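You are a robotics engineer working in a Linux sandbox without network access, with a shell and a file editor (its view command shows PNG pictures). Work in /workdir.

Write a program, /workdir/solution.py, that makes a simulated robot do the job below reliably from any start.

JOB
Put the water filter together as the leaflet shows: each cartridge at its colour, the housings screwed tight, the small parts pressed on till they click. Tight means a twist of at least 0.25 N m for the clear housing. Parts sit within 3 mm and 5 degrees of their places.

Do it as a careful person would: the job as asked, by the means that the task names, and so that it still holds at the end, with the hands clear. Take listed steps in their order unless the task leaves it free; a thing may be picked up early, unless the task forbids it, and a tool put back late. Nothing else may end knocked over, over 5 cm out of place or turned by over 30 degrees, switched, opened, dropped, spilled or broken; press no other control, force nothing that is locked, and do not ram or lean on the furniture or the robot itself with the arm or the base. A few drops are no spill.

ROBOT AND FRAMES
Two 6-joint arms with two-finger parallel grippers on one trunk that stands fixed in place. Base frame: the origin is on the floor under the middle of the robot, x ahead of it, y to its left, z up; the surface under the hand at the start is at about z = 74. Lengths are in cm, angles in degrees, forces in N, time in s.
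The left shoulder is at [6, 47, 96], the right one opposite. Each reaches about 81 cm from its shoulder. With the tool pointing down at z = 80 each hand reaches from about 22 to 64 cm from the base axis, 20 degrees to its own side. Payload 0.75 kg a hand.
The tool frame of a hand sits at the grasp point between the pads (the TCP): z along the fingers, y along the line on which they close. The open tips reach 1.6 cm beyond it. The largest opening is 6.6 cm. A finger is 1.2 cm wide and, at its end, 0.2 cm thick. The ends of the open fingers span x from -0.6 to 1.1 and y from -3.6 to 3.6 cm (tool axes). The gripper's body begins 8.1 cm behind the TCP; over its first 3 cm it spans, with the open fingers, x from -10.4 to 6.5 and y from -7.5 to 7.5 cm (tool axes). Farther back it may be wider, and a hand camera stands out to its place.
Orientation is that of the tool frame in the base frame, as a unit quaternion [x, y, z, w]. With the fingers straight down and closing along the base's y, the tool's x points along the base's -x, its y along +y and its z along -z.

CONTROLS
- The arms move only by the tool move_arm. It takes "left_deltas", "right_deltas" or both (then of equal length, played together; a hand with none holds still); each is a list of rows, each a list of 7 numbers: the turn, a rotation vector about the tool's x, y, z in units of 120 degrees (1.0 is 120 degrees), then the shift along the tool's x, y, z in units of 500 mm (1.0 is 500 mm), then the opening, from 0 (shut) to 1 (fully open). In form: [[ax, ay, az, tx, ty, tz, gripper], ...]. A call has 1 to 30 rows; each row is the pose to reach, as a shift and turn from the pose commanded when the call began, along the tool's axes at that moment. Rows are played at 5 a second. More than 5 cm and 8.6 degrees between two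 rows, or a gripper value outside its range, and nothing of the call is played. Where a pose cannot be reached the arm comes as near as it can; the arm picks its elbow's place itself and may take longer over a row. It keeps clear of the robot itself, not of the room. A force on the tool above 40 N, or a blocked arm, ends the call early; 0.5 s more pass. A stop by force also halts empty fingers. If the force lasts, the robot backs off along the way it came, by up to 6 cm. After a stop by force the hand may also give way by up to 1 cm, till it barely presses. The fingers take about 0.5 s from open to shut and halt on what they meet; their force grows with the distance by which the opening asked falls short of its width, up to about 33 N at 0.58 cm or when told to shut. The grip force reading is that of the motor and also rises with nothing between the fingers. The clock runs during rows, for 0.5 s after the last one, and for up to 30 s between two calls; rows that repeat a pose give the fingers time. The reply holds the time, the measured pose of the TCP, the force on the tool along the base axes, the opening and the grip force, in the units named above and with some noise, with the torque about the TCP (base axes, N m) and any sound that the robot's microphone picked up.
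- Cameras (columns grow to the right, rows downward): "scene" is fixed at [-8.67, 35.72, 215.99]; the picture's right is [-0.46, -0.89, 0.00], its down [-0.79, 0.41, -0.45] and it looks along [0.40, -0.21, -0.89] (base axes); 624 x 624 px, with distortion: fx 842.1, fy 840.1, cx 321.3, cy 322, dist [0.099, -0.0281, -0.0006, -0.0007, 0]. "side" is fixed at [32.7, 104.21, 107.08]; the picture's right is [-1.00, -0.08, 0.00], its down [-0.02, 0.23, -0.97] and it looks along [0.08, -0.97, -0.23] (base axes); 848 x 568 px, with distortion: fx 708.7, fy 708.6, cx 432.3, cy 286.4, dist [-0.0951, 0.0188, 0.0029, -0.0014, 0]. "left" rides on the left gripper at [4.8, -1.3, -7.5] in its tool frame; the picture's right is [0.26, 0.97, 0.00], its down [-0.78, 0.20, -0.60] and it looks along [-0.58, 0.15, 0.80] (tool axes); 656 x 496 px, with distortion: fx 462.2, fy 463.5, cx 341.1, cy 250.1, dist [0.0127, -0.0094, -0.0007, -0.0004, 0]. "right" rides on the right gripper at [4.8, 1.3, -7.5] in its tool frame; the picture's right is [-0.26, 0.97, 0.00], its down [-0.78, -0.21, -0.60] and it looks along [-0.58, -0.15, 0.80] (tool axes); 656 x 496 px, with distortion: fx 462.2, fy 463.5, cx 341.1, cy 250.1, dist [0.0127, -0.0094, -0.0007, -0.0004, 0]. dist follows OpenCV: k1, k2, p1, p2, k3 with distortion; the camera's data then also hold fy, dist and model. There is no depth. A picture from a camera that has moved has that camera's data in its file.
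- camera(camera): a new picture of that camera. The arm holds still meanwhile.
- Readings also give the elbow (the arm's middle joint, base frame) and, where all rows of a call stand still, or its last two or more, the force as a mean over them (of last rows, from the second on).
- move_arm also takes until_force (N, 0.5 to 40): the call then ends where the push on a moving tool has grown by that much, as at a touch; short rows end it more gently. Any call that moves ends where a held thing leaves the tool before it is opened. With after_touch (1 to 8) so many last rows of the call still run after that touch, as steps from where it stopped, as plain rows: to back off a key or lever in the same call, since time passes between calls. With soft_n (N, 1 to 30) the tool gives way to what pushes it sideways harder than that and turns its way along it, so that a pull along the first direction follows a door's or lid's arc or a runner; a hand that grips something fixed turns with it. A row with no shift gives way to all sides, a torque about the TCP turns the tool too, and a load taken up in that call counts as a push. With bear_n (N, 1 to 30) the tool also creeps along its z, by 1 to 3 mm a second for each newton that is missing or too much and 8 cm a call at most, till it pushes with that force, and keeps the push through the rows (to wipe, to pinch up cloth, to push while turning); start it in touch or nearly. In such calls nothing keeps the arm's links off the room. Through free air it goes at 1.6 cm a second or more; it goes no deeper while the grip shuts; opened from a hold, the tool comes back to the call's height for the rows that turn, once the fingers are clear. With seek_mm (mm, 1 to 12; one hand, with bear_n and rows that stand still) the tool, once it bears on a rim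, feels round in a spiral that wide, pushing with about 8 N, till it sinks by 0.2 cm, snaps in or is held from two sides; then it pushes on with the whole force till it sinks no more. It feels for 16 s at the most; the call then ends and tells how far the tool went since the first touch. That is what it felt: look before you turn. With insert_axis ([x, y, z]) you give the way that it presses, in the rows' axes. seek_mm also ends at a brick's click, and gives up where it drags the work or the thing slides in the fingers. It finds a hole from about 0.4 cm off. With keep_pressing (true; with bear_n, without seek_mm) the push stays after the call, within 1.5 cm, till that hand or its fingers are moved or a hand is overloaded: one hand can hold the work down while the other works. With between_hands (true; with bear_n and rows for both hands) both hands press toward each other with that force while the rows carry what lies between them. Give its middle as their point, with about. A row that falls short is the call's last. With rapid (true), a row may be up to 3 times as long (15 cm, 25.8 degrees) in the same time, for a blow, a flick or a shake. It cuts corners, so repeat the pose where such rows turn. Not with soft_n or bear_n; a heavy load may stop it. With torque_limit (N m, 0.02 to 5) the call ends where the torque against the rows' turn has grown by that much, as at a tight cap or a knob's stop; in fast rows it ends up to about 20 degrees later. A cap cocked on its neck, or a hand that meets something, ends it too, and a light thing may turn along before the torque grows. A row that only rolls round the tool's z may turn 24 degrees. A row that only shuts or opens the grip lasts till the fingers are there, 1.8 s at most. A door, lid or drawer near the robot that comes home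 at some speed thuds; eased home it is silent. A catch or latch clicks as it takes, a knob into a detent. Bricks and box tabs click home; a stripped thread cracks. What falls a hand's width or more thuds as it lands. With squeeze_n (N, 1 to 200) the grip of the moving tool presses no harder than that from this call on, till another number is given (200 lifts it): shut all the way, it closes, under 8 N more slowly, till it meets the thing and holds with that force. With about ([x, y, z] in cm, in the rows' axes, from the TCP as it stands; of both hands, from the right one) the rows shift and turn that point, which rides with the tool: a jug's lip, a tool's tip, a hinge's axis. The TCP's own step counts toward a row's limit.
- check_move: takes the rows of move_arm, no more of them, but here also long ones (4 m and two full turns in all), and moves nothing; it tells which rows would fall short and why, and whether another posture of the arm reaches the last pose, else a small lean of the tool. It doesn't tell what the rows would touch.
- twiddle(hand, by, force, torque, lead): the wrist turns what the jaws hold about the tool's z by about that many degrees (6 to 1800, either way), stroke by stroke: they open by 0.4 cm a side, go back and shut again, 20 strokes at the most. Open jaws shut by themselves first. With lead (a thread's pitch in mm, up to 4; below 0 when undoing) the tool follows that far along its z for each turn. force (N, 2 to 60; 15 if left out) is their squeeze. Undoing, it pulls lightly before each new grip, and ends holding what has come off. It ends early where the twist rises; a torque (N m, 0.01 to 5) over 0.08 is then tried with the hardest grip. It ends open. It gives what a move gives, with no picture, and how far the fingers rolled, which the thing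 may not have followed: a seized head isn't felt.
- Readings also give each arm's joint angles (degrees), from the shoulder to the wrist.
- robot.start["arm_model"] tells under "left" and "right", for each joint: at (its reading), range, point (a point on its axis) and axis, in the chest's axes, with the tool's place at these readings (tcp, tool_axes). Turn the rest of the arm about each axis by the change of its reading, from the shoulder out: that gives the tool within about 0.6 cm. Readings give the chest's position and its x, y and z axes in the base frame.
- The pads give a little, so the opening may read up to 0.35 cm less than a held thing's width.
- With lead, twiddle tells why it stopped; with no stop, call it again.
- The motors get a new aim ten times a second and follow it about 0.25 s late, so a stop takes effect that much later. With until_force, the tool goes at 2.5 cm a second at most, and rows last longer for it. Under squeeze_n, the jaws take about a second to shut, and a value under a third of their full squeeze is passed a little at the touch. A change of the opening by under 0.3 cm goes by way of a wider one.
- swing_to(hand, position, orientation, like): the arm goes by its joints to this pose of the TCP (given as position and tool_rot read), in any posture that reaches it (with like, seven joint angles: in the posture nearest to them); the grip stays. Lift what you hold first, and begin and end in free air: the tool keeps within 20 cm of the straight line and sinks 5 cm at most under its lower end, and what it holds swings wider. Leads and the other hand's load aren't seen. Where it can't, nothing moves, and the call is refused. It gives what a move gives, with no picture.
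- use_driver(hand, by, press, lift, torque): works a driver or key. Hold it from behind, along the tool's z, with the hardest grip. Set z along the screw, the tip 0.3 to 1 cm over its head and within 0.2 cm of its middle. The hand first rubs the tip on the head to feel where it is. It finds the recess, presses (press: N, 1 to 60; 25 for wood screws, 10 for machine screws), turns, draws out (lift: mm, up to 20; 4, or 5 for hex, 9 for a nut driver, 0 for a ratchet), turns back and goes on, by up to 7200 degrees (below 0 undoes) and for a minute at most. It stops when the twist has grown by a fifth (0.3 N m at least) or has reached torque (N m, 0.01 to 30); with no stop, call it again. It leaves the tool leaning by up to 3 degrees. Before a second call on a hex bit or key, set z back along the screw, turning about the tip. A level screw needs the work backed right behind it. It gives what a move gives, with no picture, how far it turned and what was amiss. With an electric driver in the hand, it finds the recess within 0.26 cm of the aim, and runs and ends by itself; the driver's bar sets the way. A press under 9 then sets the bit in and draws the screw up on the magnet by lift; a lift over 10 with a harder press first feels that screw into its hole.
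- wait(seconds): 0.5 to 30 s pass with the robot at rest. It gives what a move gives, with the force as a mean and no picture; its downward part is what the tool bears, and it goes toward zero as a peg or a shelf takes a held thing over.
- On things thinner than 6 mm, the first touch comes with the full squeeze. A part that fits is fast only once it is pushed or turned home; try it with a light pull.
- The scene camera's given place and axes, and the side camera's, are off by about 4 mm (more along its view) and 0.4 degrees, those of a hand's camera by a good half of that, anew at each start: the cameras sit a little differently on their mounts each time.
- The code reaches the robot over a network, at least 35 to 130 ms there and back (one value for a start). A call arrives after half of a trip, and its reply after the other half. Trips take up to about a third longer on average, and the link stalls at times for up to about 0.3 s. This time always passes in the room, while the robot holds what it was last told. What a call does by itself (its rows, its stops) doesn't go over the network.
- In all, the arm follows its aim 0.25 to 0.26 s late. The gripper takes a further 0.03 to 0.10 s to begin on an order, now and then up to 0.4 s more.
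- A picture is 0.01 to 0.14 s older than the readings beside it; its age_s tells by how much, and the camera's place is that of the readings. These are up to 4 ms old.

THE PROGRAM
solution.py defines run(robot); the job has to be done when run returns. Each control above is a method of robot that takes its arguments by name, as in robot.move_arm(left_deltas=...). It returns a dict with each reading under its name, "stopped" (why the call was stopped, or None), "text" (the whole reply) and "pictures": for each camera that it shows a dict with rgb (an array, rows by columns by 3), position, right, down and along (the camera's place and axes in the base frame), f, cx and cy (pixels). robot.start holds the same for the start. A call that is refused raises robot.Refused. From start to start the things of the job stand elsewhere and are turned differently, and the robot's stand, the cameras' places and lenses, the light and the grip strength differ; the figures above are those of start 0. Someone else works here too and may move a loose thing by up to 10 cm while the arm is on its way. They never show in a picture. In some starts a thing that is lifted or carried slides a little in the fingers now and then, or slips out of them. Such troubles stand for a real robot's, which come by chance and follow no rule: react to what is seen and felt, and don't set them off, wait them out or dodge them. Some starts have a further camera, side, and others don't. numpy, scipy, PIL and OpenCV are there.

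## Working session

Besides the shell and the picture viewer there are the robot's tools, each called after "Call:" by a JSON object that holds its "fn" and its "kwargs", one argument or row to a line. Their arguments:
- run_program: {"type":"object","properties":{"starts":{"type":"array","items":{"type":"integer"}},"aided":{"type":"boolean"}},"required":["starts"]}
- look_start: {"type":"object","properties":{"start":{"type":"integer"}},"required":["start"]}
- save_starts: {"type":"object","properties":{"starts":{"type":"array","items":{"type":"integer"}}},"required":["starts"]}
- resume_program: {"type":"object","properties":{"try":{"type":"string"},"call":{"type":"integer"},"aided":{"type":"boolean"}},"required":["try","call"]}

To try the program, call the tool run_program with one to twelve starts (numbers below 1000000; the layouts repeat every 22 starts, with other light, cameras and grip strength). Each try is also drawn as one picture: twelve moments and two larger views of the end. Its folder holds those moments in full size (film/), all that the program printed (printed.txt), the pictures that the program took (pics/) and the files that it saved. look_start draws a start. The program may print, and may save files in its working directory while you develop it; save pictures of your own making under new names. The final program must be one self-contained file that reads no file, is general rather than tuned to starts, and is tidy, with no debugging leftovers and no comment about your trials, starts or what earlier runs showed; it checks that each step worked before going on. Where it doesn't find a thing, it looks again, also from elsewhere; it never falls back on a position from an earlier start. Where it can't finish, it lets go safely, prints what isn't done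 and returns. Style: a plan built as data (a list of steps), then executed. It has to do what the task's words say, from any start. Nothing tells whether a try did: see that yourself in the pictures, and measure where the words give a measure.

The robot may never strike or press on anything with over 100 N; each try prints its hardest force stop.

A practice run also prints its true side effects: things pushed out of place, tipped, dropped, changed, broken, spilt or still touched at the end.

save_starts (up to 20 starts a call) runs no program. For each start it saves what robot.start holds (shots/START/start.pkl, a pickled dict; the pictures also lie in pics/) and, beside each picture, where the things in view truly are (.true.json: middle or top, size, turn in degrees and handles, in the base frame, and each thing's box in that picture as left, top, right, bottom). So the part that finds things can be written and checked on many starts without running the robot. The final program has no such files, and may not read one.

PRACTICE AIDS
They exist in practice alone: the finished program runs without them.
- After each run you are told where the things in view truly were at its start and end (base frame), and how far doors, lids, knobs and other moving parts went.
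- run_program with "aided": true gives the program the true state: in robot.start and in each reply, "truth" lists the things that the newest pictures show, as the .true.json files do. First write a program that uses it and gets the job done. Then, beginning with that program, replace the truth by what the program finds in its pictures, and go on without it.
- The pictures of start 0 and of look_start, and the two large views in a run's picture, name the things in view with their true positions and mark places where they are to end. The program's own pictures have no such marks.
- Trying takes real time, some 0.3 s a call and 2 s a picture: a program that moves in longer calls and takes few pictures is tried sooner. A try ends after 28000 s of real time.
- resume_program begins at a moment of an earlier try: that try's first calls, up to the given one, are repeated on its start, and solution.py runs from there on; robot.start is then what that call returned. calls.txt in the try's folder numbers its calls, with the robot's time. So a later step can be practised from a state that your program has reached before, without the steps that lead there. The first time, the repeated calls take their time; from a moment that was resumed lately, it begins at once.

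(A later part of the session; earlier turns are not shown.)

```bash
cd /workdir; cat src/a_*.py src/b_*.py
```

```text
import collections
import contextlib
import copy
import functools
import itertools

import cv2
import numpy as np
from scipy.linalg import block_diag
from scipy.sparse import coo_matrix
from scipy.sparse.csgraph import connected_components
from scipy.spatial import cKDTree
from scipy.spatial.transform import Rotation

# ---------------------------------------------------------------- kinematics
# Lengths are in cm, angles in degrees, forces in N. A pose is (position, rotation matrix).

TABLE = 74.0
UP = np.array([0.0, 0.0, 1.0])
ORIGIN = (np.zeros(3), np.eye(3))
HANDS = ("left", "right")
UPPER_ARM, ARM_CRANK, FOREARM, TOOL_LENGTH = 30.594, 11.31, 30.0, 20.0
JOINT_LOW = np.array([-150.0, -60.0, 16.0, -160.0, 8.0, -165.0])
JOINT_HIGH = np.array([150.0, 68.0, 160.0, 160.0, 122.0, 165.0])
JOINT_STOP = np.array([170.0, 69.8, 168.0, 170.0, 126.0, 169.8])
JOINT_STIFFNESS = np.array([43.0, 265.0, 227.0, 10.0, 37.0, 10.4])  # N m per rad
FULL_OPENING = 6.6


def rot_z(a):
    c, s = np.cos(np.radians(a)), np.sin(np.radians(a))
    return np.array([[c, -s, 0], [s, c, 0], [0, 0, 1]])


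def rot_y(a):
    c, s = np.cos(np.radians(a)), np.sin(np.radians(a))
    return np.array([[c, 0, s], [0, 1, 0], [-s, 0, c]])


def rot_vec(v):
    return cv2.Rodrigues(np.radians(np.asarray(v, float)))[0]


def turn_of(R):
    return Rotation.from_matrix(R).as_rotvec(degrees=True)


def norm(v):
    return np.linalg.norm(v, axis=-1)


def wrap(a):
    return (a + 180.0) % 360.0 - 180.0


def bearing(v):
    return np.degrees(np.arctan2(v[1], v[0]))


def heading(a):
    return rot_z(a)[:, 0]


def tool_rot(azimuth, tilt=0.0):
    """Fingers down, then swung up by tilt toward the azimuth; they close level, the camera is below."""
    return rot_z(azimuth) @ rot_y(180.0 - tilt)


def shoulder(hand):
    return np.array([6.0, 47.0 if hand == "left" else -47.0, 96.0])


def reach_to(points):
    """How far out from the nearer shoulder the points lie."""
    return np.min([norm((points - shoulder(hand))[..., :2]) for hand in HANDS], 0)


def chain(hand, q):
    """The tool's pose, and a point and the axis of each joint."""
    s = shoulder(hand)
    waist = rot_z(q[0])
    elbow = s + UPPER_ARM * (waist @ rot_y(q[1] + ARM_CRANK))[:, 2]
    fore = waist @ rot_y(q[1] + q[2])
    wrist = elbow + FOREARM * fore[:, 2]
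    rolled = fore @ rot_z(q[3])
    bent = rolled @ rot_y(q[4])
    R = bent @ rot_z(q[5])
    points = np.array([s, s, elbow, wrist, wrist, wrist])
    axes = np.array([UP, waist[:, 1], waist[:, 1], fore[:, 2], rolled[:, 1], bent[:, 2]])
    return wrist + TOOL_LENGTH * R[:, 2], R, points, axes


def forward(hand, q):
    return chain(hand, q)[:2]


def jacobian(hand, q):
    """Shift (cm) and turn (rad) of the tool for one radian of each joint."""
    p, _, points, axes = chain(hand, q)
    return np.vstack([np.cross(axes, p - points).T, axes.T])


def inverse(hand, p, R):
    """Joint angles for a pose or for a stack of poses; NaN where the arm is too short."""
    x, y, z = np.moveaxis(p - TOOL_LENGTH * R[..., 2] - shoulder(hand), -1, 0)
    cosine = (x * x + y * y + z * z - UPPER_ARM ** 2 - FOREARM ** 2) / (2 * UPPER_ARM * FOREARM)
    bend, waist = np.arccos(np.where(np.abs(cosine) <= 1, cosine, np.nan)), np.arctan2(y, x)
    lean = np.arctan2(np.hypot(x, y), z) - np.arctan2(FOREARM * np.sin(bend), UPPER_ARM + FOREARM * cosine)
    c0, s0, c, s = np.cos(waist), np.sin(waist), np.cos(lean + bend), np.sin(lean + bend)
    M = np.moveaxis([[c0 * c, s0 * c, -s], [-s0, c0, 0 * c], [c0 * s, s0 * s, c]], (0, 1), (-2, -1)) @ R
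    angles = [waist, lean, bend, np.arctan2(M[..., 1, 2], M[..., 0, 2]), np.arccos(np.clip(M[..., 2, 2], -1, 1)),
              np.arctan2(M[..., 2, 1], -M[..., 2, 0])]
    return np.degrees(np.stack(angles, -1)) + [0, -ARM_CRANK, ARM_CRANK, 0, 0, 0]


def strain(q):
    """How awkward postures are: stretched, near the joints' limits or twisted; infinite out of range."""
    near = np.maximum(1 - np.minimum(q - JOINT_LOW, JOINT_HIGH - q) / [15, 5, 16, 30, 16, 30], 0)
    stretched = np.maximum(52 - q[..., 2], 0) / 14
    cost = 2 * (near ** 2).sum(-1) + stretched ** 2 + 0.4 * np.sin(np.radians(q[..., 3])) ** 2
    return np.where(((q >= JOINT_LOW) & (q <= JOINT_HIGH)).all(-1), cost, np.inf)


class Trouble(Exception):
    """A step did not work as it should."""


# ---------------------------------------------------------------- one arm

class Arm:
    """Moves one arm in true poses: the joints' zero errors, their sag and their friction are allowed for."""

    def __init__(self, robot, hand):
        self.robot, self.hand = robot, hand
        self.offset = np.zeros(6)  # true joint angles less their readings
        self.bias = np.zeros(6)  # what the model of sag and friction has been seen to miss
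        self.way = np.zeros(6)  # the side from which each joint last arrived
        self.heard = ""
        self.stopped = False  # a stop leaves the command known only roughly, till the next swing
        self.read(robot.start)
        self.aim = self.q.copy()
        self.grip = 1.0

    def read(self, reply):
        j = reply[self.hand + "_joint angles"]
        side = -1.0 if self.hand == "left" else 1.0
        q = np.array([side * j[0], j[1], j[3], side * j[4], j[5], side * j[6]])
        J = np.radians(jacobian(self.hand, q)[:3])
        miss = np.array(reply[self.hand + "_position"]) - forward(self.hand, q)[0]
        self.q = q + J.T @ np.linalg.solve(J @ J.T + 0.1 * np.eye(3), miss)
        self.opening = reply[self.hand + "_opening"]
        self.force = np.array(reply[self.hand + "_contact_force"])
        self.torque = np.array(reply[self.hand + "_torque"])

    @property
    def pose(self):
        return forward(self.hand, self.q + self.offset)

    def solve(self, p, R):
        """The readings at which the tool truly has this pose, or None if they are out of range."""
        q = inverse(self.hand, np.asarray(p, float), R) - self.offset
        return q if np.all(q >= JOINT_LOW - 1.5) and np.all(q <= JOINT_HIGH + 1.5) else None

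    def aim_for(self, q, way):
        """The aim that brings the joints to q against gravity and friction."""
        out = norm((chain(self.hand, q)[2][3] - shoulder(self.hand))[:2])
        sag = np.array([0, 0.0265 * out, 0.35, 0, 0.004 * out, 0])
        slack = np.array([0.17, 0.2 + 0.0125 * out, 0.32, 0.13, 0.12, 0.08])
        return q - sag + way * slack + self.bias

    def swing(self, p, R):
        """Goes through free air to a pose as read, after which the command is known exactly."""
        self.read(self.robot.swing_to(hand=self.hand, position=[float(v) for v in p],
                                      orientation=Rotation.from_matrix(R).as_quat().tolist()))
        self.aim, self.bias, self.stopped = inverse(self.hand, p, R), np.zeros(6), False

    def send(self, aims, grip=None, **options):
        """Plays a row for each set of joint aims, more where they lie far apart; tells if all were played."""
        self.grip = self.grip if grip is None else grip
        steps, last = [], self.aim
        for aim in aims:
            aim = np.minimum(aim, JOINT_STOP)
            steps += self.arc(last, aim, 4.8, 8.2)
            last = aim
        for k in range(0, len(steps), 30):
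            p0, R0 = forward(self.hand, self.aim)
            poses = [forward(self.hand, aim) for aim in steps[k:k + 30]]
            rows = [[float(v) for v in (*turn_of(R0.T @ R) / 120, *R0.T @ (p - p0) / 50, self.grip)]
                    for p, R in poses]
            reply = self.robot.move_arm(**{self.hand + "_deltas": rows}, **options)
            self.read(reply)
            self.heard += str(reply.get("heard", ""))
            if reply["stopped"]:
                self.bias, self.stopped = np.zeros(6), True
                self.aim = self.aim_for(self.q, 0)
                return False
            self.aim = steps[k:k + 30][-1]
        return True

    def follow(self, path, rest=0, push=(0, 0, 0), **options):
        """Follows a list of joint readings, a row each, with the aim kept ahead by the friction and the push."""
        aims, last = [], self.q
        for q in path:
            self.way = np.clip(0.5 * self.way + (q - last) / 0.12, -1, 1)
            aims.append(self.aim_for(q, self.way) + self.lead(q, push))
            last = q
        return self.send(aims + aims[-1:] * rest, **options)

    def line(self, start, end, step=3.8, turn=6.5):
        """Joint readings along a straight line between two poses, or None if it leaves the arm's reach."""
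        (p0, R0), (p1, R1) = start, end
        v = turn_of(R0.T @ R1)
        count = int(np.ceil(max(norm(p1 - p0) / step, norm(v) / turn, 1)))
        path = [self.solve(p0 + (p1 - p0) * t, R0 @ rot_vec(v * t)) for t in np.arange(1, count + 1) / count]
        return None if any(q is None for q in path) else path

    def arc(self, q0, q1, step=3.8, turn=6.5):
        """Joint readings that run evenly from one posture to another."""
        marks = np.linspace(0, 1, 2 + int(np.abs(q1 - q0).max() / 4))
        poses = [forward(self.hand, q0 + (q1 - q0) * t) for t in marks]
        least = np.abs(q1 - q0).max() / (len(marks) - 1) / (1.8 * turn) + 1e-6
        cost = [max(norm(b[0] - a[0]) / step, norm(turn_of(a[1].T @ b[1])) / turn, least)
                for a, b in itertools.pairwise(poses)]
        done = np.r_[0, np.cumsum(cost)]
        count = int(np.ceil(done[-1]))
        return [q0 + (q1 - q0) * t for t in np.interp(np.arange(1, count + 1) / count * done[-1], done, marks)]

    def error(self, p, R):
        here, turned = self.pose
        return p - here, turn_of(R @ turned.T)

    def settle(self, p, R, across=0.09, height=0.2, tries=4):
        """Corrects the pose in free air till it is within the tolerances."""
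        q = self.solve(p, R)
        for _ in range(tries):
            shift, turn = self.error(p, R)
            if q is None or norm(shift[:2]) < across and abs(shift[2]) < height and norm(turn) < 1.0:
                return
            miss = q - self.q
            self.bias += 0.5 * miss
            self.way = np.where(np.abs(miss) > 0.1, np.sign(miss), self.way)
            self.send([self.aim_for(q, self.way)] * 2)

    def lead(self, q, force):
        """The lead of the joints' aims with which the tool pushes with this force."""
        torques = jacobian(self.hand, q + self.offset)[:3].T @ np.asarray(force, float) / 100
        return np.degrees(torques / JOINT_STIFFNESS)

    def press(self, q, force):
        """Presses down with a force, with the joints aimed at q."""
        self.way = np.sign(self.lead(q, -UP)) * [0, 1, 1, 0, 1, 0]
        return self.send([self.aim_for(q, self.way) + self.lead(q, -force * share * UP) for share in (0.7, 1, 1, 1)])

    def relax(self):
        """Eases a push off by small steps, so that nothing is jerked up."""
        self.way = np.sign(self.lead(self.q, -UP)) * [0, 0.6, 0.6, 0, 0.6, 0]
        self.send(self.arc(self.aim, self.aim_for(self.q, self.way), 0.5, 1.0))

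    def set_grip(self, width, **options):
        self.send([self.aim], min(width / FULL_OPENING, 1.0), **options)
```

```bash
cd /workdir; cat src/c_*.py src/d_*.py src/e_*.py
```

```text
# ---------------------------------------------------------------- pictures

class View:
    """A picture, its lens and the pose of its camera."""

    def __init__(self, picture):
        self.rgb = picture["rgb"]
        self.focal = np.array([picture["f"], picture.get("fy", picture["f"])])
        self.centre = np.array([picture["cx"], picture["cy"]])
        self.dist = np.array(picture.get("dist", np.zeros(5)), float)
        self.p = np.array(picture["position"], float)
        u, _, vt = np.linalg.svd(np.array([picture["right"], picture["down"], picture["along"]]).T)
        self.R = u @ vt
        self.size = np.array(self.rgb.shape[1::-1])
        self.clear = np.ones(self.rgb.shape[:2], np.float32)  # 0 where the fingers hide the room
        self.white = np.full(3, np.percentile(self.rgb, 97))

    def project(self, points):
        c = (np.asarray(points) - self.p) @ self.R
        xy = np.clip(c[..., :2] / np.maximum(c[..., 2:], 0.05), -1.6, 1.6)
        x, y, r = xy[..., 0], xy[..., 1], (xy ** 2).sum(-1)
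        k1, k2, p1, p2, _ = self.dist
        s = 1 + k1 * r + k2 * r * r
        bent = np.stack([x * s + 2 * p1 * x * y + p2 * (r + 2 * x * x),
                         y * s + p1 * (r + 2 * y * y) + 2 * p2 * x * y], -1)
        return bent * self.focal + self.centre

    def slopes(self, pixels):
        K = np.array([[self.focal[0], 0, self.centre[0]], [0, self.focal[1], self.centre[1]], [0, 0, 1]])
        return cv2.undistortPoints(np.asarray(pixels, float).reshape(-1, 1, 2), K, self.dist).reshape(-1, 2)

    def rays(self, pixels):
        xy = self.slopes(pixels)
        d = np.c_[xy, np.ones(len(xy))] @ self.R.T
        return d / norm(d)[:, None]

    def at_height(self, pixels, z):
        d = self.rays(pixels)
        return self.p + d * ((z - self.p[2]) / d[:, 2])[:, None]

    def sample(self, image, pixels):
        """The image's values at these pixels; zero outside it."""
        flat = np.asarray(pixels, np.float32).reshape(-1, 2)
        padded = np.resize(flat, (len(flat) // 500 + 1, 500, 2))
        values = cv2.remap(image, padded, None, cv2.INTER_LINEAR)
        return values.reshape(-1, *image.shape[2:])[:len(flat)].reshape(*pixels.shape[:-1], *image.shape[2:])

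    def tones(self):
        """The picture with the white of the filter's base as 1."""
        return cv2.GaussianBlur((self.rgb / self.white).astype(np.float32), (0, 0), 0.7)

    def hues(self):
        """For each pixel the logarithms of red to green, of blue to green and of the brightness."""
        r, g, b = np.log(self.tones + 0.02).transpose(2, 0, 1)
        return np.dstack([r - g, b - g, np.maximum(np.maximum(r, g), b)])

    def tints(self):
        return cv2.GaussianBlur(self.hues[..., :2] * 2.5, (0, 0), 0.8)

    def grain(self):
        """For each pixel how clear an edge runs through it, as a vector at twice the angle of its normal."""
        gx, gy = (cv2.Sobel(self.tones, cv2.CV_32F, k, 1 - k, scale=1 / 8) for k in (1, 0))
        xx, xy, yy = (gx * gx).sum(2), (gx * gy).sum(2), (gy * gy).sum(2)
        return np.dstack([xx - yy, 2 * xy]) * (self.clear / (xx + yy + 0.015 ** 2))[..., None]

    def likeness(self, colour, pixels=None):
        """How much like a colour (its hues from and to) the pixels are, from 0 to 1."""
        hues = self.hues if pixels is None else self.sample(self.hues, pixels)
        beyond = np.maximum(np.maximum(colour[0] - hues, hues - colour[1]), 0) / [0.05, 0.06, 0.2]
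        return np.exp(-0.5 * (beyond ** 2).sum(-1)).astype(np.float32)

    def normals(self, points, tangents):
        """Pixels of points on edges, and the directions across those edges."""
        pixels = self.project(points)
        t = self.project(points + 0.01 * tangents) - pixels
        return pixels, t[:, ::-1] * [1, -1] / (norm(t)[:, None] + 1e-9)

    def edges(self, pixels, across, reach, image, masked=True):
        """How far along `across` the best edge lies from each pixel, and how clear it is (0 to 1)."""
        steps = np.arange(-reach - 1.5, reach + 1.6, 0.5)
        spots = pixels[:, None] + across[:, None] * steps[:, None]
        profile = self.sample(image, spots)
        change = norm(profile[:, 4:] - profile[:, :-4])
        peak = (change[:, 1:-1] >= change[:, :-2]) & (change[:, 1:-1] > change[:, 2:])
        worth = peak * np.sqrt(change[:, 1:-1]) * np.exp(-0.7 * (steps[3:-3] / reach) ** 2)
        rows, best = np.arange(len(pixels)), worth.argmax(1)
        a, b, c = (change[rows, best + k] for k in range(3))
        found = steps[3:-3][best] + 0.25 * (a - c) / np.minimum(a - 2 * b + c, -1e-6) * peak[rows, best]
        seen = self.sample(self.clear if masked else np.ones_like(self.clear), spots).min(1) > 0.99
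        return found, peak[rows, best] * seen * np.clip(b / 0.08 - 0.25, 0, 1)


def refine(misses, weights, x, home, spread, scale, rounds=3):
    """Robust least squares: the misses are in pixels; x stays within about `spread` of `home`."""
    for _ in range(rounds):
        r = misses(x)
        J = np.array([(misses(x + 1e-3 * e) - r) / 1e-3 for e in np.eye(len(x))]).T
        w = weights / (1 + (r / scale) ** 2) ** 2
        information = J.T @ (J * w[:, None]) + np.diag(1 / spread ** 2)
        x = x - np.linalg.solve(information, J.T @ (w * r) + (x - home) / spread ** 2)
    return x, information


# ---------------------------------------------------------------- hand cameras and calibration

# Cuts through a finger in the tool frame: z, from x, to x, and its inner and outer face beyond half the opening.
FINGER = np.array([[1.64, -0.19, 0.79, 0.0, 0.27], [-2.0, -1.44, 1.56, 0.34, 1.73],
                   [-3.6, -2.0, 2.1, 0.45, 2.4], [-4.8, -2.4, 2.8, 0.45, 2.9], [-8.1, -2.4, 2.8, 0.45, 3.0]])


def finger_corners(opening, side):
    """Corners of one finger in the tool frame, indexed by cut, edge (-x, +x) and face (inner, outer)."""
    return np.array([[[(x, side * (opening / 2 + y), cut[0]) for y in cut[3:]] for x in cut[1:3]] for cut in FINGER])


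def moved_by(pose, x):
    """A pose shifted by x[:3] and turned by x[3:], both along its parent's axes."""
    return pose[0] + x[:3], rot_vec(x[3:6]) @ pose[1]


class HandCamera:
    """The camera on one gripper: where it is said to sit in the tool frame, and where it truly does."""

    def __init__(self, arm):
        self.arm = arm
        self.said = self.mount = self.white = None

    def snap(self):
        view = View(self.arm.robot.camera(camera=self.arm.hand)["pictures"][self.arm.hand])
        view.opening, view.q, view.as_read = self.arm.opening, self.arm.q, (view.p, view.R)
        return view

    def look(self):
        view = self.snap()
        self.read_joints(view)
        self.place(view)
        return view

    def read_joints(self, view):
        """The joint readings at the moment of the picture."""
        R = view.as_read[1] @ self.said[1].T
        q = inverse(self.arm.hand, view.as_read[0] - R @ self.said[0], R)
        if np.abs(q - view.q).max() < 3:
            view.q = q

    def place(self, view):
        """Gives the view its true pose and masks the fingers."""
        p, R = view.tool = forward(self.arm.hand, view.q + self.arm.offset)
        view.p, view.R, view.white = p + R @ self.mount[0], R @ self.mount[1], self.white
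        hidden = np.zeros(view.clear.shape, np.uint8)
        for side in (-1, 1):
            for front, back in itertools.pairwise(finger_corners(view.opening, side)):
                pixels = view.project(p + np.linspace(front, back, 5).reshape(-1, 3) @ R.T)
                cv2.fillConvexPoly(hidden, cv2.convexHull(pixels.round().astype(np.int32)), 1)
        view.clear = 1 - cv2.dilate(hidden, np.ones((7, 7), np.uint8)).astype(np.float32)

    def find_fingers(self, views):
        """Finds the mount from the outline of the open fingers, which stands still while the room changes."""
        tools = [forward(self.arm.hand, view.q) for view in views]
        self.said = (np.mean([R.T @ (v.as_read[0] - p) for v, (p, R) in zip(views, tools)], 0),
                     Rotation.from_matrix([R.T @ v.as_read[1] for v, (_, R) in zip(views, tools)]).mean().as_matrix())
        view = copy.copy(views[0])
        self.white = view.white
        image = (np.mean([v.rgb for v in views], 0) / view.white).astype(np.float32)
        points, tangents = [], []
        for side in (-1, 1):
            c = finger_corners(view.opening, side)
            for a, b, low, high in ((c[0, 0, 0], c[0, 1, 0], 0.2, 0.8), (c[0, 0, 0], c[1, 0, 0], 0.06, 0.9),
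                                    (c[0, 1, 1], c[1, 1, 1], 0.08, 0.7)):
                points += [a + (b - a) * t for t in np.linspace(low, high, 12)]
                tangents += [b - a] * 12
        points, tangents, x = np.array(points), np.array(tangents), np.zeros(6)

        def pixels_at(x):
            view.p, view.R = moved_by(self.said, x)
            return view.project(points)

        for reach in (30, 16, 8, 4, 2):
            pixels_at(x)
            pixels, across = view.normals(points, tangents)
            found, weights = view.edges(pixels, across, reach, cv2.GaussianBlur(image, (0, 0), 1) * 0.5, False)
            x, information = refine(lambda x: ((pixels_at(x) - pixels) * across).sum(1) - found, weights * 0.5,
                                    x, np.zeros(6), np.repeat([0.2, 0.25], 3), reach / 2)
        self.mount = moved_by(self.said, x)
        return information


def track_features(views):
    """Spots seen in several views: for each sighting its view, its spot and its ray's slopes."""
    sift, slopes, looks = cv2.SIFT_create(1200, contrastThreshold=0.02), [], []
    for view in views:
        grey = cv2.cvtColor(view.rgb, cv2.COLOR_RGB2GRAY)
        grey = np.clip(grey * (230 / np.percentile(grey, 98)), 0, 255).astype(np.uint8)
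        spots, look = sift.detectAndCompute(grey, cv2.erode(view.clear, np.ones((15, 15))).astype(np.uint8))
        slopes.append(view.slopes([s.pt for s in spots]) if spots else np.zeros((0, 2)))
        looks.append(np.sqrt(look / look.sum(1, keepdims=True)) if spots else np.zeros((0, 128)))
    first = np.r_[0, np.cumsum([len(s) for s in slopes])]
    links = []
    for i, j in itertools.combinations([k for k, s in enumerate(slopes) if len(s) > 20], 2):
        gap = 2 - 2 * looks[i] @ looks[j].T
        nearest = np.partition(gap, 1, axis=1)
        a = np.flatnonzero(nearest[:, 0] < 0.55 * nearest[:, 1])
        b = gap[a].argmin(1)
        if len(a) >= 20:
            agree = cv2.findEssentialMat(slopes[i][a], slopes[j][b], np.eye(3), cv2.RANSAC, 0.999, 0.002)[1]
            links += list(np.c_[first[i] + a, first[j] + b][agree.ravel() > 0])
    graph = coo_matrix((np.ones(len(links)), np.array(links).T), shape=(first[-1],) * 2)
    spot = connected_components(graph, directed=False)[1]
    seen_by = np.repeat(np.arange(len(views)), np.diff(first))
    count = np.bincount(spot)
    keep = ((count >= 3) & (count == np.bincount(np.unique(np.c_[spot, seen_by], axis=0)[:, 0])))[spot]
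    return seen_by[keep], np.unique(spot[keep], return_inverse=True)[1], np.vstack(slopes)[keep]


def sum_by(index, values):
    total = np.zeros((index.max() + 1, *values.shape[1:]))
    np.add.at(total, index, values)
    return total


def calibrate(cameras, tours):
    """Finds the joints' zero errors and the cameras' mounts with which all views agree.
    Gives the spots that were seen, in the room, and the remaining miss in pixels."""
    prior = block_diag(*[block_diag(np.diag(1 / np.array([1, 1, 1, 4, 4, 4]) ** 2.0), camera.find_fingers(tour))
                         for camera, tour in zip(cameras, tours)])
    for camera, tour in zip(cameras, tours):
        for view in tour:
            camera.read_joints(view)
            camera.place(view)
    views = [view for tour in tours for view in tour]
    seen_by, spot, slopes = track_features(views)

    def poses(x):
        found = []
        for camera, tour, y in zip(cameras, tours, x.reshape(-1, 12)):
            at, turned = moved_by(camera.mount, y[6:])
            found += [(p + R @ at, R @ turned) for p, R in (forward(camera.arm.hand, v.q + y[:6]) for v in tour)]
        return (np.array(part)[seen_by] for part in zip(*found))

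    x = np.zeros(len(prior))
    p, R = poses(x)
    d = np.einsum("nij,nj->ni", R, np.c_[slopes, np.ones(len(slopes))])
    away = np.eye(3) - d[:, :, None] * d[:, None] / (d ** 2).sum(1)[:, None, None]
    points = np.linalg.solve(sum_by(spot, away) + 1e-4 * np.eye(3), sum_by(spot, away @ p[..., None]))[..., 0]
    for round_ in range(12):
        p, R = poses(x)
        c = np.einsum("nji,nj->ni", R, points[spot] - p)
        depth = np.maximum(c[:, 2:], 5)
        r = (c[:, :2] / depth - slopes) * 460
        w = 0.3 * (c[:, 2] > 8) / np.sqrt(1 + (norm(r) / max(0.7, 30 * 0.5 ** round_)) ** 2)
        D = np.concatenate([np.eye(2) / depth[..., None], -(c[:, :2] / depth ** 2)[..., None]], 2)
        D *= 460 * w[:, None, None]
        Jp = D @ R.transpose(0, 2, 1)
        Jx = D @ np.stack([np.einsum("nji,nj->ni", R2, points[spot] - p2) - c
                           for p2, R2 in (poses(x + 1e-3 * e) for e in np.eye(len(x)))], -1) / 1e-3
        JpT, rw = Jp.transpose(0, 2, 1), (r * w[:, None])[..., None]
        own = np.linalg.inv(sum_by(spot, JpT @ Jp) + 1e-3 * np.eye(3))
        mixed, pull = sum_by(spot, JpT @ Jx), sum_by(spot, JpT @ rw)
        S = np.einsum("nab,nac->bc", Jx, Jx) - np.einsum("nab,nac->bc", mixed, own @ mixed) + prior
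        g = np.einsum("nab,nac->b", Jx, rw) - np.einsum("nab,nac->b", mixed, own @ pull) + prior @ x
        step = -np.linalg.solve(S, g)
        x, points = x + step, points - (own @ (pull + (mixed @ step)[..., None]))[..., 0]
    for camera, tour, y in zip(cameras, tours, x.reshape(-1, 12)):
        camera.arm.offset, camera.mount = y[:6], moved_by(camera.mount, y[6:])
        for view in tour:
            camera.place(view)
    return points, np.median(norm(r))


# ---------------------------------------------------------------- shapes in pictures
# A shape is a list of tubes, a row each: one end (3), the other end (3), outer radius, inner radius,
# whether its ends show as edges, and whether it hides what is behind it.

def upright(low, high, outer, inner=0.0, at=(0.0, 0.0), ends=True, opaque=True):
    return [*at, low, *at, high, outer, inner, ends, opaque]


def placed(tubes, pose):
    p, R = pose
    return np.c_[p + tubes[:, :3] @ R.T, p + tubes[:, 3:6] @ R.T, tubes[:, 6:]]


def within(frame, pose):
    """A pose given in a frame, in that frame's parent."""
    return frame[0] + frame[1] @ pose[0], frame[1] @ pose[1]


def relative(frame, pose):
    return frame[1].T @ (pose[0] - frame[0]), frame[1].T @ pose[1]


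def differ(a, b, shift, turn):
    """Whether two poses lie farther apart than this."""
    return bool(norm(a[0] - b[0]) > shift or norm(turn_of(a[1] @ b[1].T)) > turn)


def tool_for(pose, held):
    """The pose of the tool that gives a held part this pose."""
    R = pose[1] @ held[1].T
    return pose[0] - R @ held[0], R


def unit(v):
    return v / (norm(v)[..., None] + 1e-12)


def circle(axis, count):
    """Unit vectors round an axis."""
    first = unit(np.cross(axis, [0.21, 0.97, 0.11]))
    a = np.linspace(0, 2 * np.pi, count, endpoint=False)[:, None]
    return np.cos(a) * first + np.sin(a) * np.cross(axis, first)


def grid(*ranges):
    """All combinations of values about zero, for ranges given as (half their width, step)."""
    marks = [np.arange(-int(half / step + 1e-6), int(half / step + 1e-6) + 1) * step for half, step in ranges]
    return np.stack(np.meshgrid(*marks, indexing="ij"), -1).reshape(-1, len(ranges))


def hidden(points, eye, tubes, skin=0.02):
    """Which points lie behind or in a tube as seen from the eye."""
    tubes = tubes[tubes[:, 9] > 0]
    axis, length = unit(tubes[:, 3:6] - tubes[:, :3]), norm(tubes[:, 3:6] - tubes[:, :3])
    start, way = points[:, None] - tubes[:, :3], (eye - points)[:, None]
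    s_along, w_along = (start * axis).sum(-1), (way * axis).sum(-1) + 1e-9
    start, way = start - s_along[..., None] * axis, way - w_along[..., None] * axis
    ends = np.array([skin - s_along, length - skin - s_along]) / w_along
    speed = (way ** 2).sum(-1) + 1e-9
    nearest = -(start * way).sum(-1) / speed
    gap = ((start + nearest[..., None] * way) ** 2).sum(-1)
    outer, inner = (np.sqrt(np.maximum(r ** 2 - gap, 0) / speed)
                    for r in (tubes[:, 6] - skin, (tubes[:, 7] + skin) * (tubes[:, 7] > 0)))
    enter = np.maximum(np.maximum(ends.min(0), nearest - outer), 0)
    leave = np.minimum(np.minimum(ends.max(0), nearest + outer), 1)
    return ((leave > enter) & ((enter < nearest - inner) | (leave > nearest + inner))).any(1)


def visible(view, points, tubes):
    seen = ((points - view.p) @ view.R[:, 2] > 2) & (view.sample(view.clear, view.project(points)) > 0.99)
    seen[seen] = ~hidden(points[seen], view.p, tubes)
    return seen


def outline(view, tubes, others, spacing=7):
    """Points on the edges of tubes that the view can see, and the edges' directions there."""
    points, tangents = [np.zeros((0, 3))], [np.zeros((0, 3))]
    for tube in tubes:
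        a, b, outer, inner = tube[:3], tube[3:6], tube[6], tube[7]
        axis, to_eye = unit(b - a), view.p - (a + b) / 2
        per_cm = view.focal[0] / norm(to_eye) / spacing
        for radius in (outer, inner)[:int(tube[8]) * (1 + (inner > 0))]:
            round_ = circle(axis, int(np.clip(6.3 * radius * per_cm, 10, 48)))
            if not tube[9]:  # of a clear tube only the contour of the top shows
                round_ = round_[(round_ @ (view.p - b) > radius) != (axis @ (view.p - b) > 0)]
            for end in (a, b) if tube[9] else (b,):
                points.append(end + radius * round_)
                tangents.append(np.cross(axis, round_))
        flat = to_eye - axis * (to_eye @ axis)
        if norm(flat) > outer * 1.05:
            lean = outer / norm(flat)
            count = int(np.clip(norm(b - a) * per_cm, 1, 16))
            spine = a + (b - a) * (np.arange(count)[:, None] + 0.5) / count
            for side in (-1, 1):
                points.append(spine + outer * (lean * unit(flat) + side * np.sqrt(1 - lean ** 2)
                                               * np.cross(axis, unit(flat))))
                tangents.append(np.tile(axis, (count, 1)))
    points, tangents = np.vstack(points), np.vstack(tangents)
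    seen = visible(view, points, np.vstack([tubes, others]))
    return points[seen], tangents[seen]


def skin(tubes, inset=0.0):
    """Points spread over the outside of tubes, or that far inside them."""
    points = []
    for tube in tubes:
        a, b, outer, inner = tube[:3], tube[3:6], tube[6], tube[7]
        round_ = circle(unit(b - a), int(np.clip(6 * outer, 5, 14)))
        count = int(np.ceil(norm(b - a) / 1.5))
        radius = max(outer - inset, (outer + inner) / 2)
        points += [a + (b - a) * (k + 0.5) / count + radius * round_ for k in range(count)]
        points += [end + (outer + inner) / 2 * round_[::2] for end in (a, b)]
    return np.vstack(points)


def edge_scores(view, tubes, others, shifts, blur):
    """How well the edges of the tubes lie on edges of the picture, for each of many shifts."""
    points, tangents = outline(view, tubes, others, 2.5 * blur)
    if len(points) < 5:
        return np.zeros(len(shifts))
    across = view.normals(points, tangents)[1]
    doubled = np.c_[across[:, 0] ** 2 - across[:, 1] ** 2, 2 * across[:, 0] * across[:, 1]]
    every = len(points) // 120 + 1
    pixels = view.project(points[::every] + shifts[:, None])
    low = np.clip(pixels.min((0, 1)).astype(int) - 12, 0, view.size - 2)
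    high = np.clip(pixels.max((0, 1)).astype(int) + 12, low + 2, view.size)
    grain = cv2.GaussianBlur(view.grain[low[1]:high[1], low[0]:high[0]], (0, 0), blur)
    return (view.sample(grain, pixels - low) * doubled[::every]).sum((1, 2)) / (pixels.shape[1] + 4)


def colour_scores(view, tubes, others, shifts, colour):
    """How much of the tubes has their colour in the picture, for each of many shifts; 0.5 where none shows."""
    points = skin(tubes, 0.2)
    points = points[visible(view, points, others)]
    points = points[::len(points) // 30 + 1]
    if len(points) < 3:
        return np.full(len(shifts), 0.5)
    return view.likeness(colour, view.project(points + shifts[:, None])).mean(1)


def fit_shape(tubes, pose, views, others, spread, reaches=(5, 3, 2), frames=None):
    """Adjusts a shape's pose to the edges in the views; also tells which share of its edge points fits.
    With frames, the pose is in a frame that stood elsewhere in each view, such as a tool's.
    A shape that is mostly clear goes by its tint alone."""
    x, spread, tinted = np.zeros(6), np.array(spread, float), tubes[:, 9].mean() < 0.3
    frames = frames or [ORIGIN] * len(views)
    for reach in reaches:
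        marks = []
        for view, frame in zip(views, frames):
            p, R = within(frame, moved_by(pose, x))
            points, tangents = outline(view, placed(tubes, (p, R)), others)
            if len(points):
                pixels, across = view.normals(points, tangents)
                found, weights = view.edges(pixels, across, reach, view.tints if tinted else view.tones)
                marks.append((view, frame, (points - p) @ R, pixels + across * found[:, None], across, weights))
        if not marks:
            return pose, 0.0

        def misses(x):
            return np.concatenate([((view.project(p + points @ R.T) - pixels) * across).sum(1)
                                   for view, frame, points, pixels, across, _ in marks
                                   for p, R in [within(frame, moved_by(pose, x))]])

        weights = np.concatenate([mark[-1] for mark in marks])
        x, _ = refine(misses, weights * 0.3, x, np.zeros(6), spread, reach * 0.6)
    return moved_by(pose, x), float((weights * (np.abs(misses(x)) < 1.2)).sum() / (len(weights) + 12))
```

```bash
cd /workdir; cat src/f_*.py src/g_*.py
```

```text
# ---------------------------------------------------------------- the filter
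# A part's origin is the middle of its underside; the base's is the middle of its top, with x along it.

BASE_SIZE = np.array([35.0, 14.0, 3.6])
SOCKETS = [(-12.0, 2.5), (-3.5, 2.5), (5.0, 2.5)]
PATCH = (-2.4, -4.0)  # a socket's colour patch, from its middle
POSTS = {"elbow": (-15.0, -4.6), "drain cap": (0.8, -4.8), "spout": (13.5, 3.0), "knob": (13.5, -4.0)}
BASE_SHAPE = np.array(
    [upright(0, 1.37, 2.35, 2.0, at) for at in SOCKETS]
    + [upright(0.2, 1.5, 0.48, 0, at, ends=False) for at in SOCKETS]
    + [upright(0, 1.1, radius, 0, at) for at, radius in zip(POSTS.values(), (0.46, 0.39, 0.57, 0.33))])
SWAN_NECK = ([(0, 0, 3.0)] + [(3 - 3 * np.cos(a), 0, 12.1 + 3 * np.sin(a)) for a in np.linspace(0, np.pi, 7)]
             + [(6, 0, 11)])
SHAPES = {name: np.array(tubes, float) for name, tubes in {
    "seal": [upright(0, 0.38, 2.93, 2.42)],
    "cartridge": [upright(0, 7.8, 1.95, 0.66)],
    "end cap": [upright(0, 0.85, 0.55), upright(0.85, 1.15, 1.7), upright(1.15, 2.28, 0.87)],
    "housing": [upright(0, 1.5, 2.87, 2.4), upright(1.5, 9.25, 2.78, ends=False, opaque=False),
                upright(1.5, 9.3, 2.42, opaque=False), upright(9.5, 9.7, 2.32, opaque=False)],
    "drain cap": [upright(0, 1.98, 0.97), upright(1.98, 2.16, 0.78)],
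    "elbow": [upright(0, 2.79, 1.17), upright(2.79, 3.08, 0.9), [1.1, 0, 2.19, 2.4, 0, 2.19, 0.43, 0, 1, 1]],
    "spout": [upright(0, 2.85, 1.75)] + [[*a, *b, 0.42, 0, 0, 1] for a, b in itertools.pairwise(SWAN_NECK)],
    "knob": [upright(0, 2.15, 1.46), upright(2.15, 2.47, 1.15)],
    "socket": [upright(0, 1.37, 2.35, 2.0)]}.items()}
NOTHING = np.zeros((0, 10))
RACK_HEIGHT, CLUTTER_HEIGHT = 1.6, 11.0

# Colours as ranges of View.hues.
COLOURS = {name: np.array(hues).T for name, hues in {
    "red": [(0.55, 1.4), (-0.45, 0.0), (-1.8, 0.3)],
    "orange": [(0.42, 0.8), (-0.8, -0.36), (-1.4, 0.3)],
    "yellow": [(0.1, 0.45), (-1.8, -0.7), (-1.2, 0.3)],
    "green": [(-0.9, -0.35), (-0.7, -0.2), (-1.7, 0.2)],
    "blue": [(-1.0, -0.28), (0.38, 1.1), (-1.7, 0.3)],
    "clear": [(-0.4, -0.04), (-0.08, 0.4), (-1.5, -0.3)],
    "black": [(-0.1, 0.12), (-0.16, 0.14), (-2.8, -1.0)],
    "white": [(-0.04, 0.09), (-0.14, 0.06), (-0.7, 0.3)],
    "chrome": [(-0.1, 0.07), (-0.13, 0.12), (-2.5, 0.5)],
    "wood": [(0.15, 0.27), (-0.42, -0.24), (-0.55, 0.1)],
    "brown": [(0.15, 0.36), (-0.24, -0.1), (-2.0, -0.66)]}.items()}
WOOD = np.array([0.83, 0.685, 0.515])  # the table against the white of the base
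PARTS = ([("seal", "red")] * 3 + [("cartridge", colour) for colour in ("orange", "black", "white")]
         + [("housing", "clear")] * 3 + [("end cap", "blue")] * 3
         + [("drain cap", "yellow"), ("elbow", "green"), ("knob", "black"), ("spout", "chrome")])
POINTED = ("elbow", "spout")

# For each kind the heights over the base at which it ends, at which it is let go, and of the lip it must clear.
Seat = collections.namedtuple("Seat", "end leave lip")
SEATS = {"seal": Seat(0.0, 0.0, 1.37), "cartridge": Seat(0.0, 0.0, 1.5), "end cap": Seat(6.95, 6.95, 7.8),
         "housing": Seat(0.4, 1.4, 9.25), **dict.fromkeys(POSTS, Seat(0.0, 0.0, 1.1))}
THREAD_PITCH = 0.33
Step = collections.namedtuple("Step", "kind colour at yaw")


class Part:
    def __init__(self, kind, colour):
        self.kind, self.colour, self.shape = kind, colour, SHAPES[kind]
        self.name = f"{colour} {kind}"
        self.pose = None  # in the room while it is loose and known
        self.seat = self.step = None  # its pose on the base and its step of the plan, once it is fitted
        self.missed_at = np.zeros((0, 3))  # where it seemed to be but was not


def resting(shape, R, at, floor):
    """The pose in which a shape with this turn rests on a floor, its middle over a spot."""
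    tubes = placed(shape, (np.zeros(3), R))
    slope = norm(unit(tubes[:, 3:6] - tubes[:, :3])[:, :2])
    lowest = (np.minimum(tubes[:, 2], tubes[:, 5]) - tubes[:, 6] * slope).min()
    return np.r_[np.asarray(at)[:2] - middle(shape, (np.zeros(3), R))[:2], floor - lowest], R


def middle(shape, pose):
    return pose[0] + pose[1][:, 2] * shape[:, 5].max() / 2


# ---------------------------------------------------------------- finding things

WORK_AREA = np.array([[20.0, -58.0], [86.0, 66.0]])


def table_spots(step, area=WORK_AREA, z=TABLE):
    half = (area[1] - area[0]) / 2
    return np.r_[area.mean(0), z] + grid((half[0], step), (half[1], step), (0, 1))


def beyond_base(base, points):
    """How far outside the base's outline the points lie."""
    return (np.abs((points - base[0]) @ base[1])[..., :2] - BASE_SIZE[:2] / 2).max(-1)


def white_of(views):
    """The colour in which these views show white, going by the table's wood."""
    spots, colours = table_spots(1.0, np.array([[24.0, -35.0], [55.0, 45.0]])), []
    for view in views:
        colours.append(view.sample(view.rgb, view.project(spots[visible(view, spots, NOTHING)])))
    colours = np.vstack(colours).astype(float) + 1
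    warmth = np.log(colours[:, 0] / colours[:, 2])
    warm = colours[warmth > np.percentile(warmth, 35)]
    return np.median(warm[warm[:, 0] > 0.75 * np.percentile(warm[:, 0], 70)], 0) / WOOD


def find_base(view):
    """The rough pose of the white base in a view from above, for either way round."""
    step, best = 0.5, (-np.inf,)
    spots = table_spots(step, np.array([[25.0, -50.0], [95.0, 50.0]]), TABLE + BASE_SIZE[2])
    white = view.likeness(COLOURS["white"], view.project(spots)).reshape(-1, int(100 / step) + 1)
    offsets = grid((22, step), (22, step))
    for yaw in range(0, 180, 3):
        beyond = (np.abs(offsets @ rot_z(yaw)[:2, :2]) - BASE_SIZE[:2] / 2).max(1)
        inside, round_ = beyond < 0, (beyond > 1.2) & (beyond < 3.5)
        kernel = (inside / inside.sum() - round_ / round_.sum()).reshape(int(44 / step) + 1, -1)
        score = cv2.filter2D(white, -1, kernel.astype(np.float32), borderType=cv2.BORDER_CONSTANT)
        best = max(best, (score.max(), yaw, score.argmax()))
    return [(spots[best[2]], rot_z(best[1] + turn)) for turn in (0, 180)]


def fit_base(shape, guesses, views, others, wide, rise=0.3):
    """The base's pose near one of the guesses that suits the views best, and how well it does."""
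    found = []
    for (p, R), turn in itertools.product(guesses, np.arange(-2, 3) * wide):
        pose, shifts = (p, rot_z(turn) @ R), grid((wide, wide / 7), (wide, wide / 7), (0, 1))
        scores = sum(edge_scores(view, placed(shape, pose), others, shifts,
                                 max(0.8, wide / 7 * view.focal[0] / norm(view.p - p) / 2)) for view in views)
        found.append((scores.max(), p + shifts[scores.argmax()], pose[1]))
    found.sort(key=lambda item: -item[0])
    return max((fit_shape(shape, item[1:], views, others, [0.3, 0.3, rise, 0.002, 0.002, 1.0], (8, 5, 3, 2))
                for item in found[:2]), key=lambda fit: fit[1])


def read_patches(base, views):
    """The cartridges' colours in the order of the sockets, from the patches printed beside them."""
    def match(colour, socket):
        spot = base[0] + base[1] @ [*np.add(socket, PATCH), 0]
        return sum(view.likeness(COLOURS[colour], view.project(spot + grid((0.3, 0.3), (0.3, 0.3), (0, 1)))).mean()
                   for view in views)

    colours = [colour for kind, colour in PARTS if kind == "cartridge"]
    return max(itertools.permutations(colours), key=lambda order: sum(map(match, order, SOCKETS)))


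def find_leaflet(points, base):
    """The plane that holds most of the spots seen behind the base: its foot, its axes and its size."""
    points = points[(points[:, 2] > base[0][2] + 1.5) & (norm(points - base[0]) < 50)]
    trios = points[np.random.default_rng(0).integers(len(points), size=(300, 3))]
    normals = unit(np.cross(trios[:, 1] - trios[:, 0], trios[:, 2] - trios[:, 0]))
    on = np.abs(np.einsum("tnk,tk->tn", points - trios[:, :1], normals)) < 0.3 * norm(normals)[:, None]
    points = points[on[on.sum(1).argmax()]]
    normal = np.linalg.svd(points - points.mean(0), full_matrices=False)[2][2]
    along = unit(np.cross(UP, normal * np.sign(normal[2])))
    R = np.c_[along, np.cross(normal * np.sign(normal[2]), along), normal * np.sign(normal[2])]
    low, high = np.percentile((points - points.mean(0)) @ R, [1, 99], axis=0)
    down = (points.mean(0)[2] - base[0][2] + BASE_SIZE[2]) / R[2, 1]
    foot = points.mean(0) + R @ [(low[0] + high[0]) / 2, -down, 0]
    return foot, R, (high[0] - low[0] + 7, high[1] + down + 3)


def stances(kind, toppled):
    """The turns in which a part can rest on the table: standing, or else toppled."""
    if not toppled:
        return [rot_z(yaw) for yaw in (range(0, 360, 15) if kind in POINTED else [0])]
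    if kind == "spout":
        return [rot_z(yaw) @ rot_y(94) @ rot_z(roll) for yaw in range(0, 360, 10) for roll in (-90, 90)]
    pitches = {"seal": (), "end cap": (34, 126)}.get(kind, (90,))
    rolls = (-100, 180, 100) if kind == "elbow" else (0,)
    turns = [rot_z(yaw) @ rot_y(pitch) @ rot_z(roll)
             for pitch in pitches for yaw in range(0, 360, 15) for roll in rolls]
    return turns + [R @ rot_y(180) for R in stances(kind, False) if kind not in ("seal", "cartridge")]


def part_scores(part, pose, views, others, shifts, step):
    """How well the part explains the views for each of many shifts that lie `step` apart."""
    tubes, total = placed(part.shape, pose), 0
    for view in views:
        blur = np.clip(0.45 * step * view.focal[0] / norm(view.p - pose[0]), 0.8, 6)
        edges = edge_scores(view, tubes, others, shifts, blur) * max(1, blur / 2) ** 0.7
        total += (np.maximum(edges, 0) + 0.1) * colour_scores(view, tubes, others, shifts, COLOURS[part.colour])
    return total / len(views)


def best_near(part, guesses, views, others, wide, rise=0.0):
    """The best score of the part within `wide` of one of the guesses, and its pose there."""
    step = max(wide / 6, 0.12)
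    shifts, found = grid((wide, step), (wide, step), (rise, step)), []
    for p, R in guesses:
        scores = part_scores(part, (p, R), views, others, shifts, step)
        found.append((scores.max(), (p + shifts[scores.argmax()], R)))
    return max(found, key=lambda item: item[0])


def any_slant(part, centre, views, others):
    """The pose of any slant, with the part's middle near a spot, that suits the views best; and how well it does."""
    both_ends = part.kind in ("seal", "cartridge")
    turns = [rot_z(yaw) @ rot_y(pitch) for pitch in range(0, 91 if both_ends else 181, 18)
             for yaw in np.arange(0, 360, 18 / max(np.sin(np.radians(pitch)), 0.05))]
    if part.kind == "spout":
        turns = [R @ rot_z(roll) for R in turns[::2] for roll in range(0, 360, 45)]

    def best(poses, wide, count):
        found = sorted((best_near(part, [pose], views, others, wide, wide) for pose in poses), key=lambda f: -f[0])
        return [pose for _, pose in found[:count]]

    poses = best([(centre - middle(part.shape, (np.zeros(3), R)), R) for R in turns], 3.0, 10)
    if part.kind == "elbow":
        poses = [(p, R @ rot_z(roll)) for p, R in poses[:4] for roll in range(0, 360, 20)]
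    fits = [fit_shape(part.shape, pose, views, others, [0.4] * 3 + [8] * 3, (14, 10, 6, 4, 3, 2))
            for pose in best(poses, 0.9, 8)]
    (p, R), share = max(fits, key=lambda fit: fit[1] * best_near(part, [fit[0]], views, others, 0.15)[0])
    if both_ends and R[2, 2] < 0:
        p, R = p + part.shape[0, 5] * R[:, 2], R @ rot_y(180)
    return (p, R), share


def held_pose(part, held, pad, views):
    """How a part lies in the fingers, and how well that suits the views. It may have slid from where it was,
    most likely downward, and turned about the pad."""
    (p, R), seal = held, part.kind == "seal"
    down = unit(-views[0].tool[1][2] * [1, 0, 1])
    slides = grid((0.9, 0.18), (2.2, 0.18)) + [0, 1.3]
    shifts = slides @ [np.cross([0, 1, 0], down), down]

    def likely(across, sunk, pitch):
        return 1 / (1 + (across / 2.5) ** 2 + (np.minimum(sunk, 0) / 1.8) ** 2 + (pitch / 35) ** 2)

    def fit(pose, tilt):
        spread = [0.15, 0.15, 0.15, tilt, tilt, 3 if part.kind in POINTED else 0.01]
        change, share = fit_shape(part.shape, ORIGIN, views, NOTHING, spread, (10, 6, 4, 3, 2),
                                  [within(view.tool, pose) for view in views])
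        return within(pose, change), share

    found = []
    for roll, pitch in itertools.product((-5, 0, 5) if seal else (0,), range(-45, 46, 3)):
        turn = rot_vec([roll, pitch, 0])
        pose = pad + turn @ (p - pad), turn @ R
        scores = likely(*slides.T, pitch) * sum(
            part_scores(part, within(view.tool, pose), [view], NOTHING, shifts @ view.tool[1].T, 0.2) for view in views)
        k = scores.argmax()
        found.append((scores[k], likely(*slides[k], pitch), (pose[0] + shifts[k], pose[1])))
    found.sort(key=lambda item: -item[0])
    chance, slid = max(((chance, fit(pose, 3)) for _, chance, pose in found[:6]), key=lambda f: f[0] * f[1][1])
    steady = fit(held, 0.01)
    return slid if chance * slid[1] > 1.12 * steady[1] + 0.02 else steady


def shown(part, pose, view, others):
    """The share of the part that this view would show."""
    return visible(view, skin(placed(part.shape, pose)), others).mean()


def without_known(view, known):
    """The view with these points, and all large things, painted over as bare table."""
    size = int(9 * view.focal[0] / (view.p[2] - TABLE + 10))
    mask = cv2.morphologyEx((view.likeness(COLOURS["wood"]) < 0.4).astype(np.uint8), cv2.MORPH_OPEN,
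                            cv2.getStructuringElement(cv2.MORPH_ELLIPSE, (size, size)))
    for pixel in view.project(known).round().astype(int):
        cv2.circle(mask, pixel.tolist(), size // 20, 1, -1)
    mask, view = cv2.dilate(mask, np.ones((3, 3)))[..., None] > 0, copy.copy(view)
    view.hues, view.grain = np.where(mask, COLOURS["wood"].mean(0), view.hues).astype(np.float32), view.grain * ~mask
    return view


def sightings(part, view, spots, turns):
    """Poses over the spots, which lie level, in which the part may rest, going by one view; with their scores."""
    mark = resting(part.shape, turns[0], (0, 0), 0)
    mark = mark[0] + mark[1] @ [part.shape[0, 7] + 0.25, 0, part.shape[0, 5] * 0.9]
    like = view.likeness(COLOURS[part.colour]) * view.clear
    spots = spots[view.sample(cv2.dilate(like, np.ones((5, 5))), view.project(spots + mark)) > 0.5]
    tiles, found = np.unique(spots[:, :2] // 14, axis=0, return_inverse=True)[1], []
    for tile in np.unique(tiles):
        here = spots[tiles == tile]
        centre = here.mean(0)
        poses = [resting(part.shape, R, centre, centre[2]) for R in turns]
        scores = np.array([part_scores(part, pose, [view], NOTHING, here - centre, 0.35) for pose in poses])
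        best, turn = scores.max(0), scores.argmax(0)
        while best.max() > 0.15:
            k = best.argmax()
            found.append((best[k], (poses[turn[k]][0] + here[k] - centre, turns[turn[k]])))
            best[norm(here - here[k]) < 3] = 0
    return found
```

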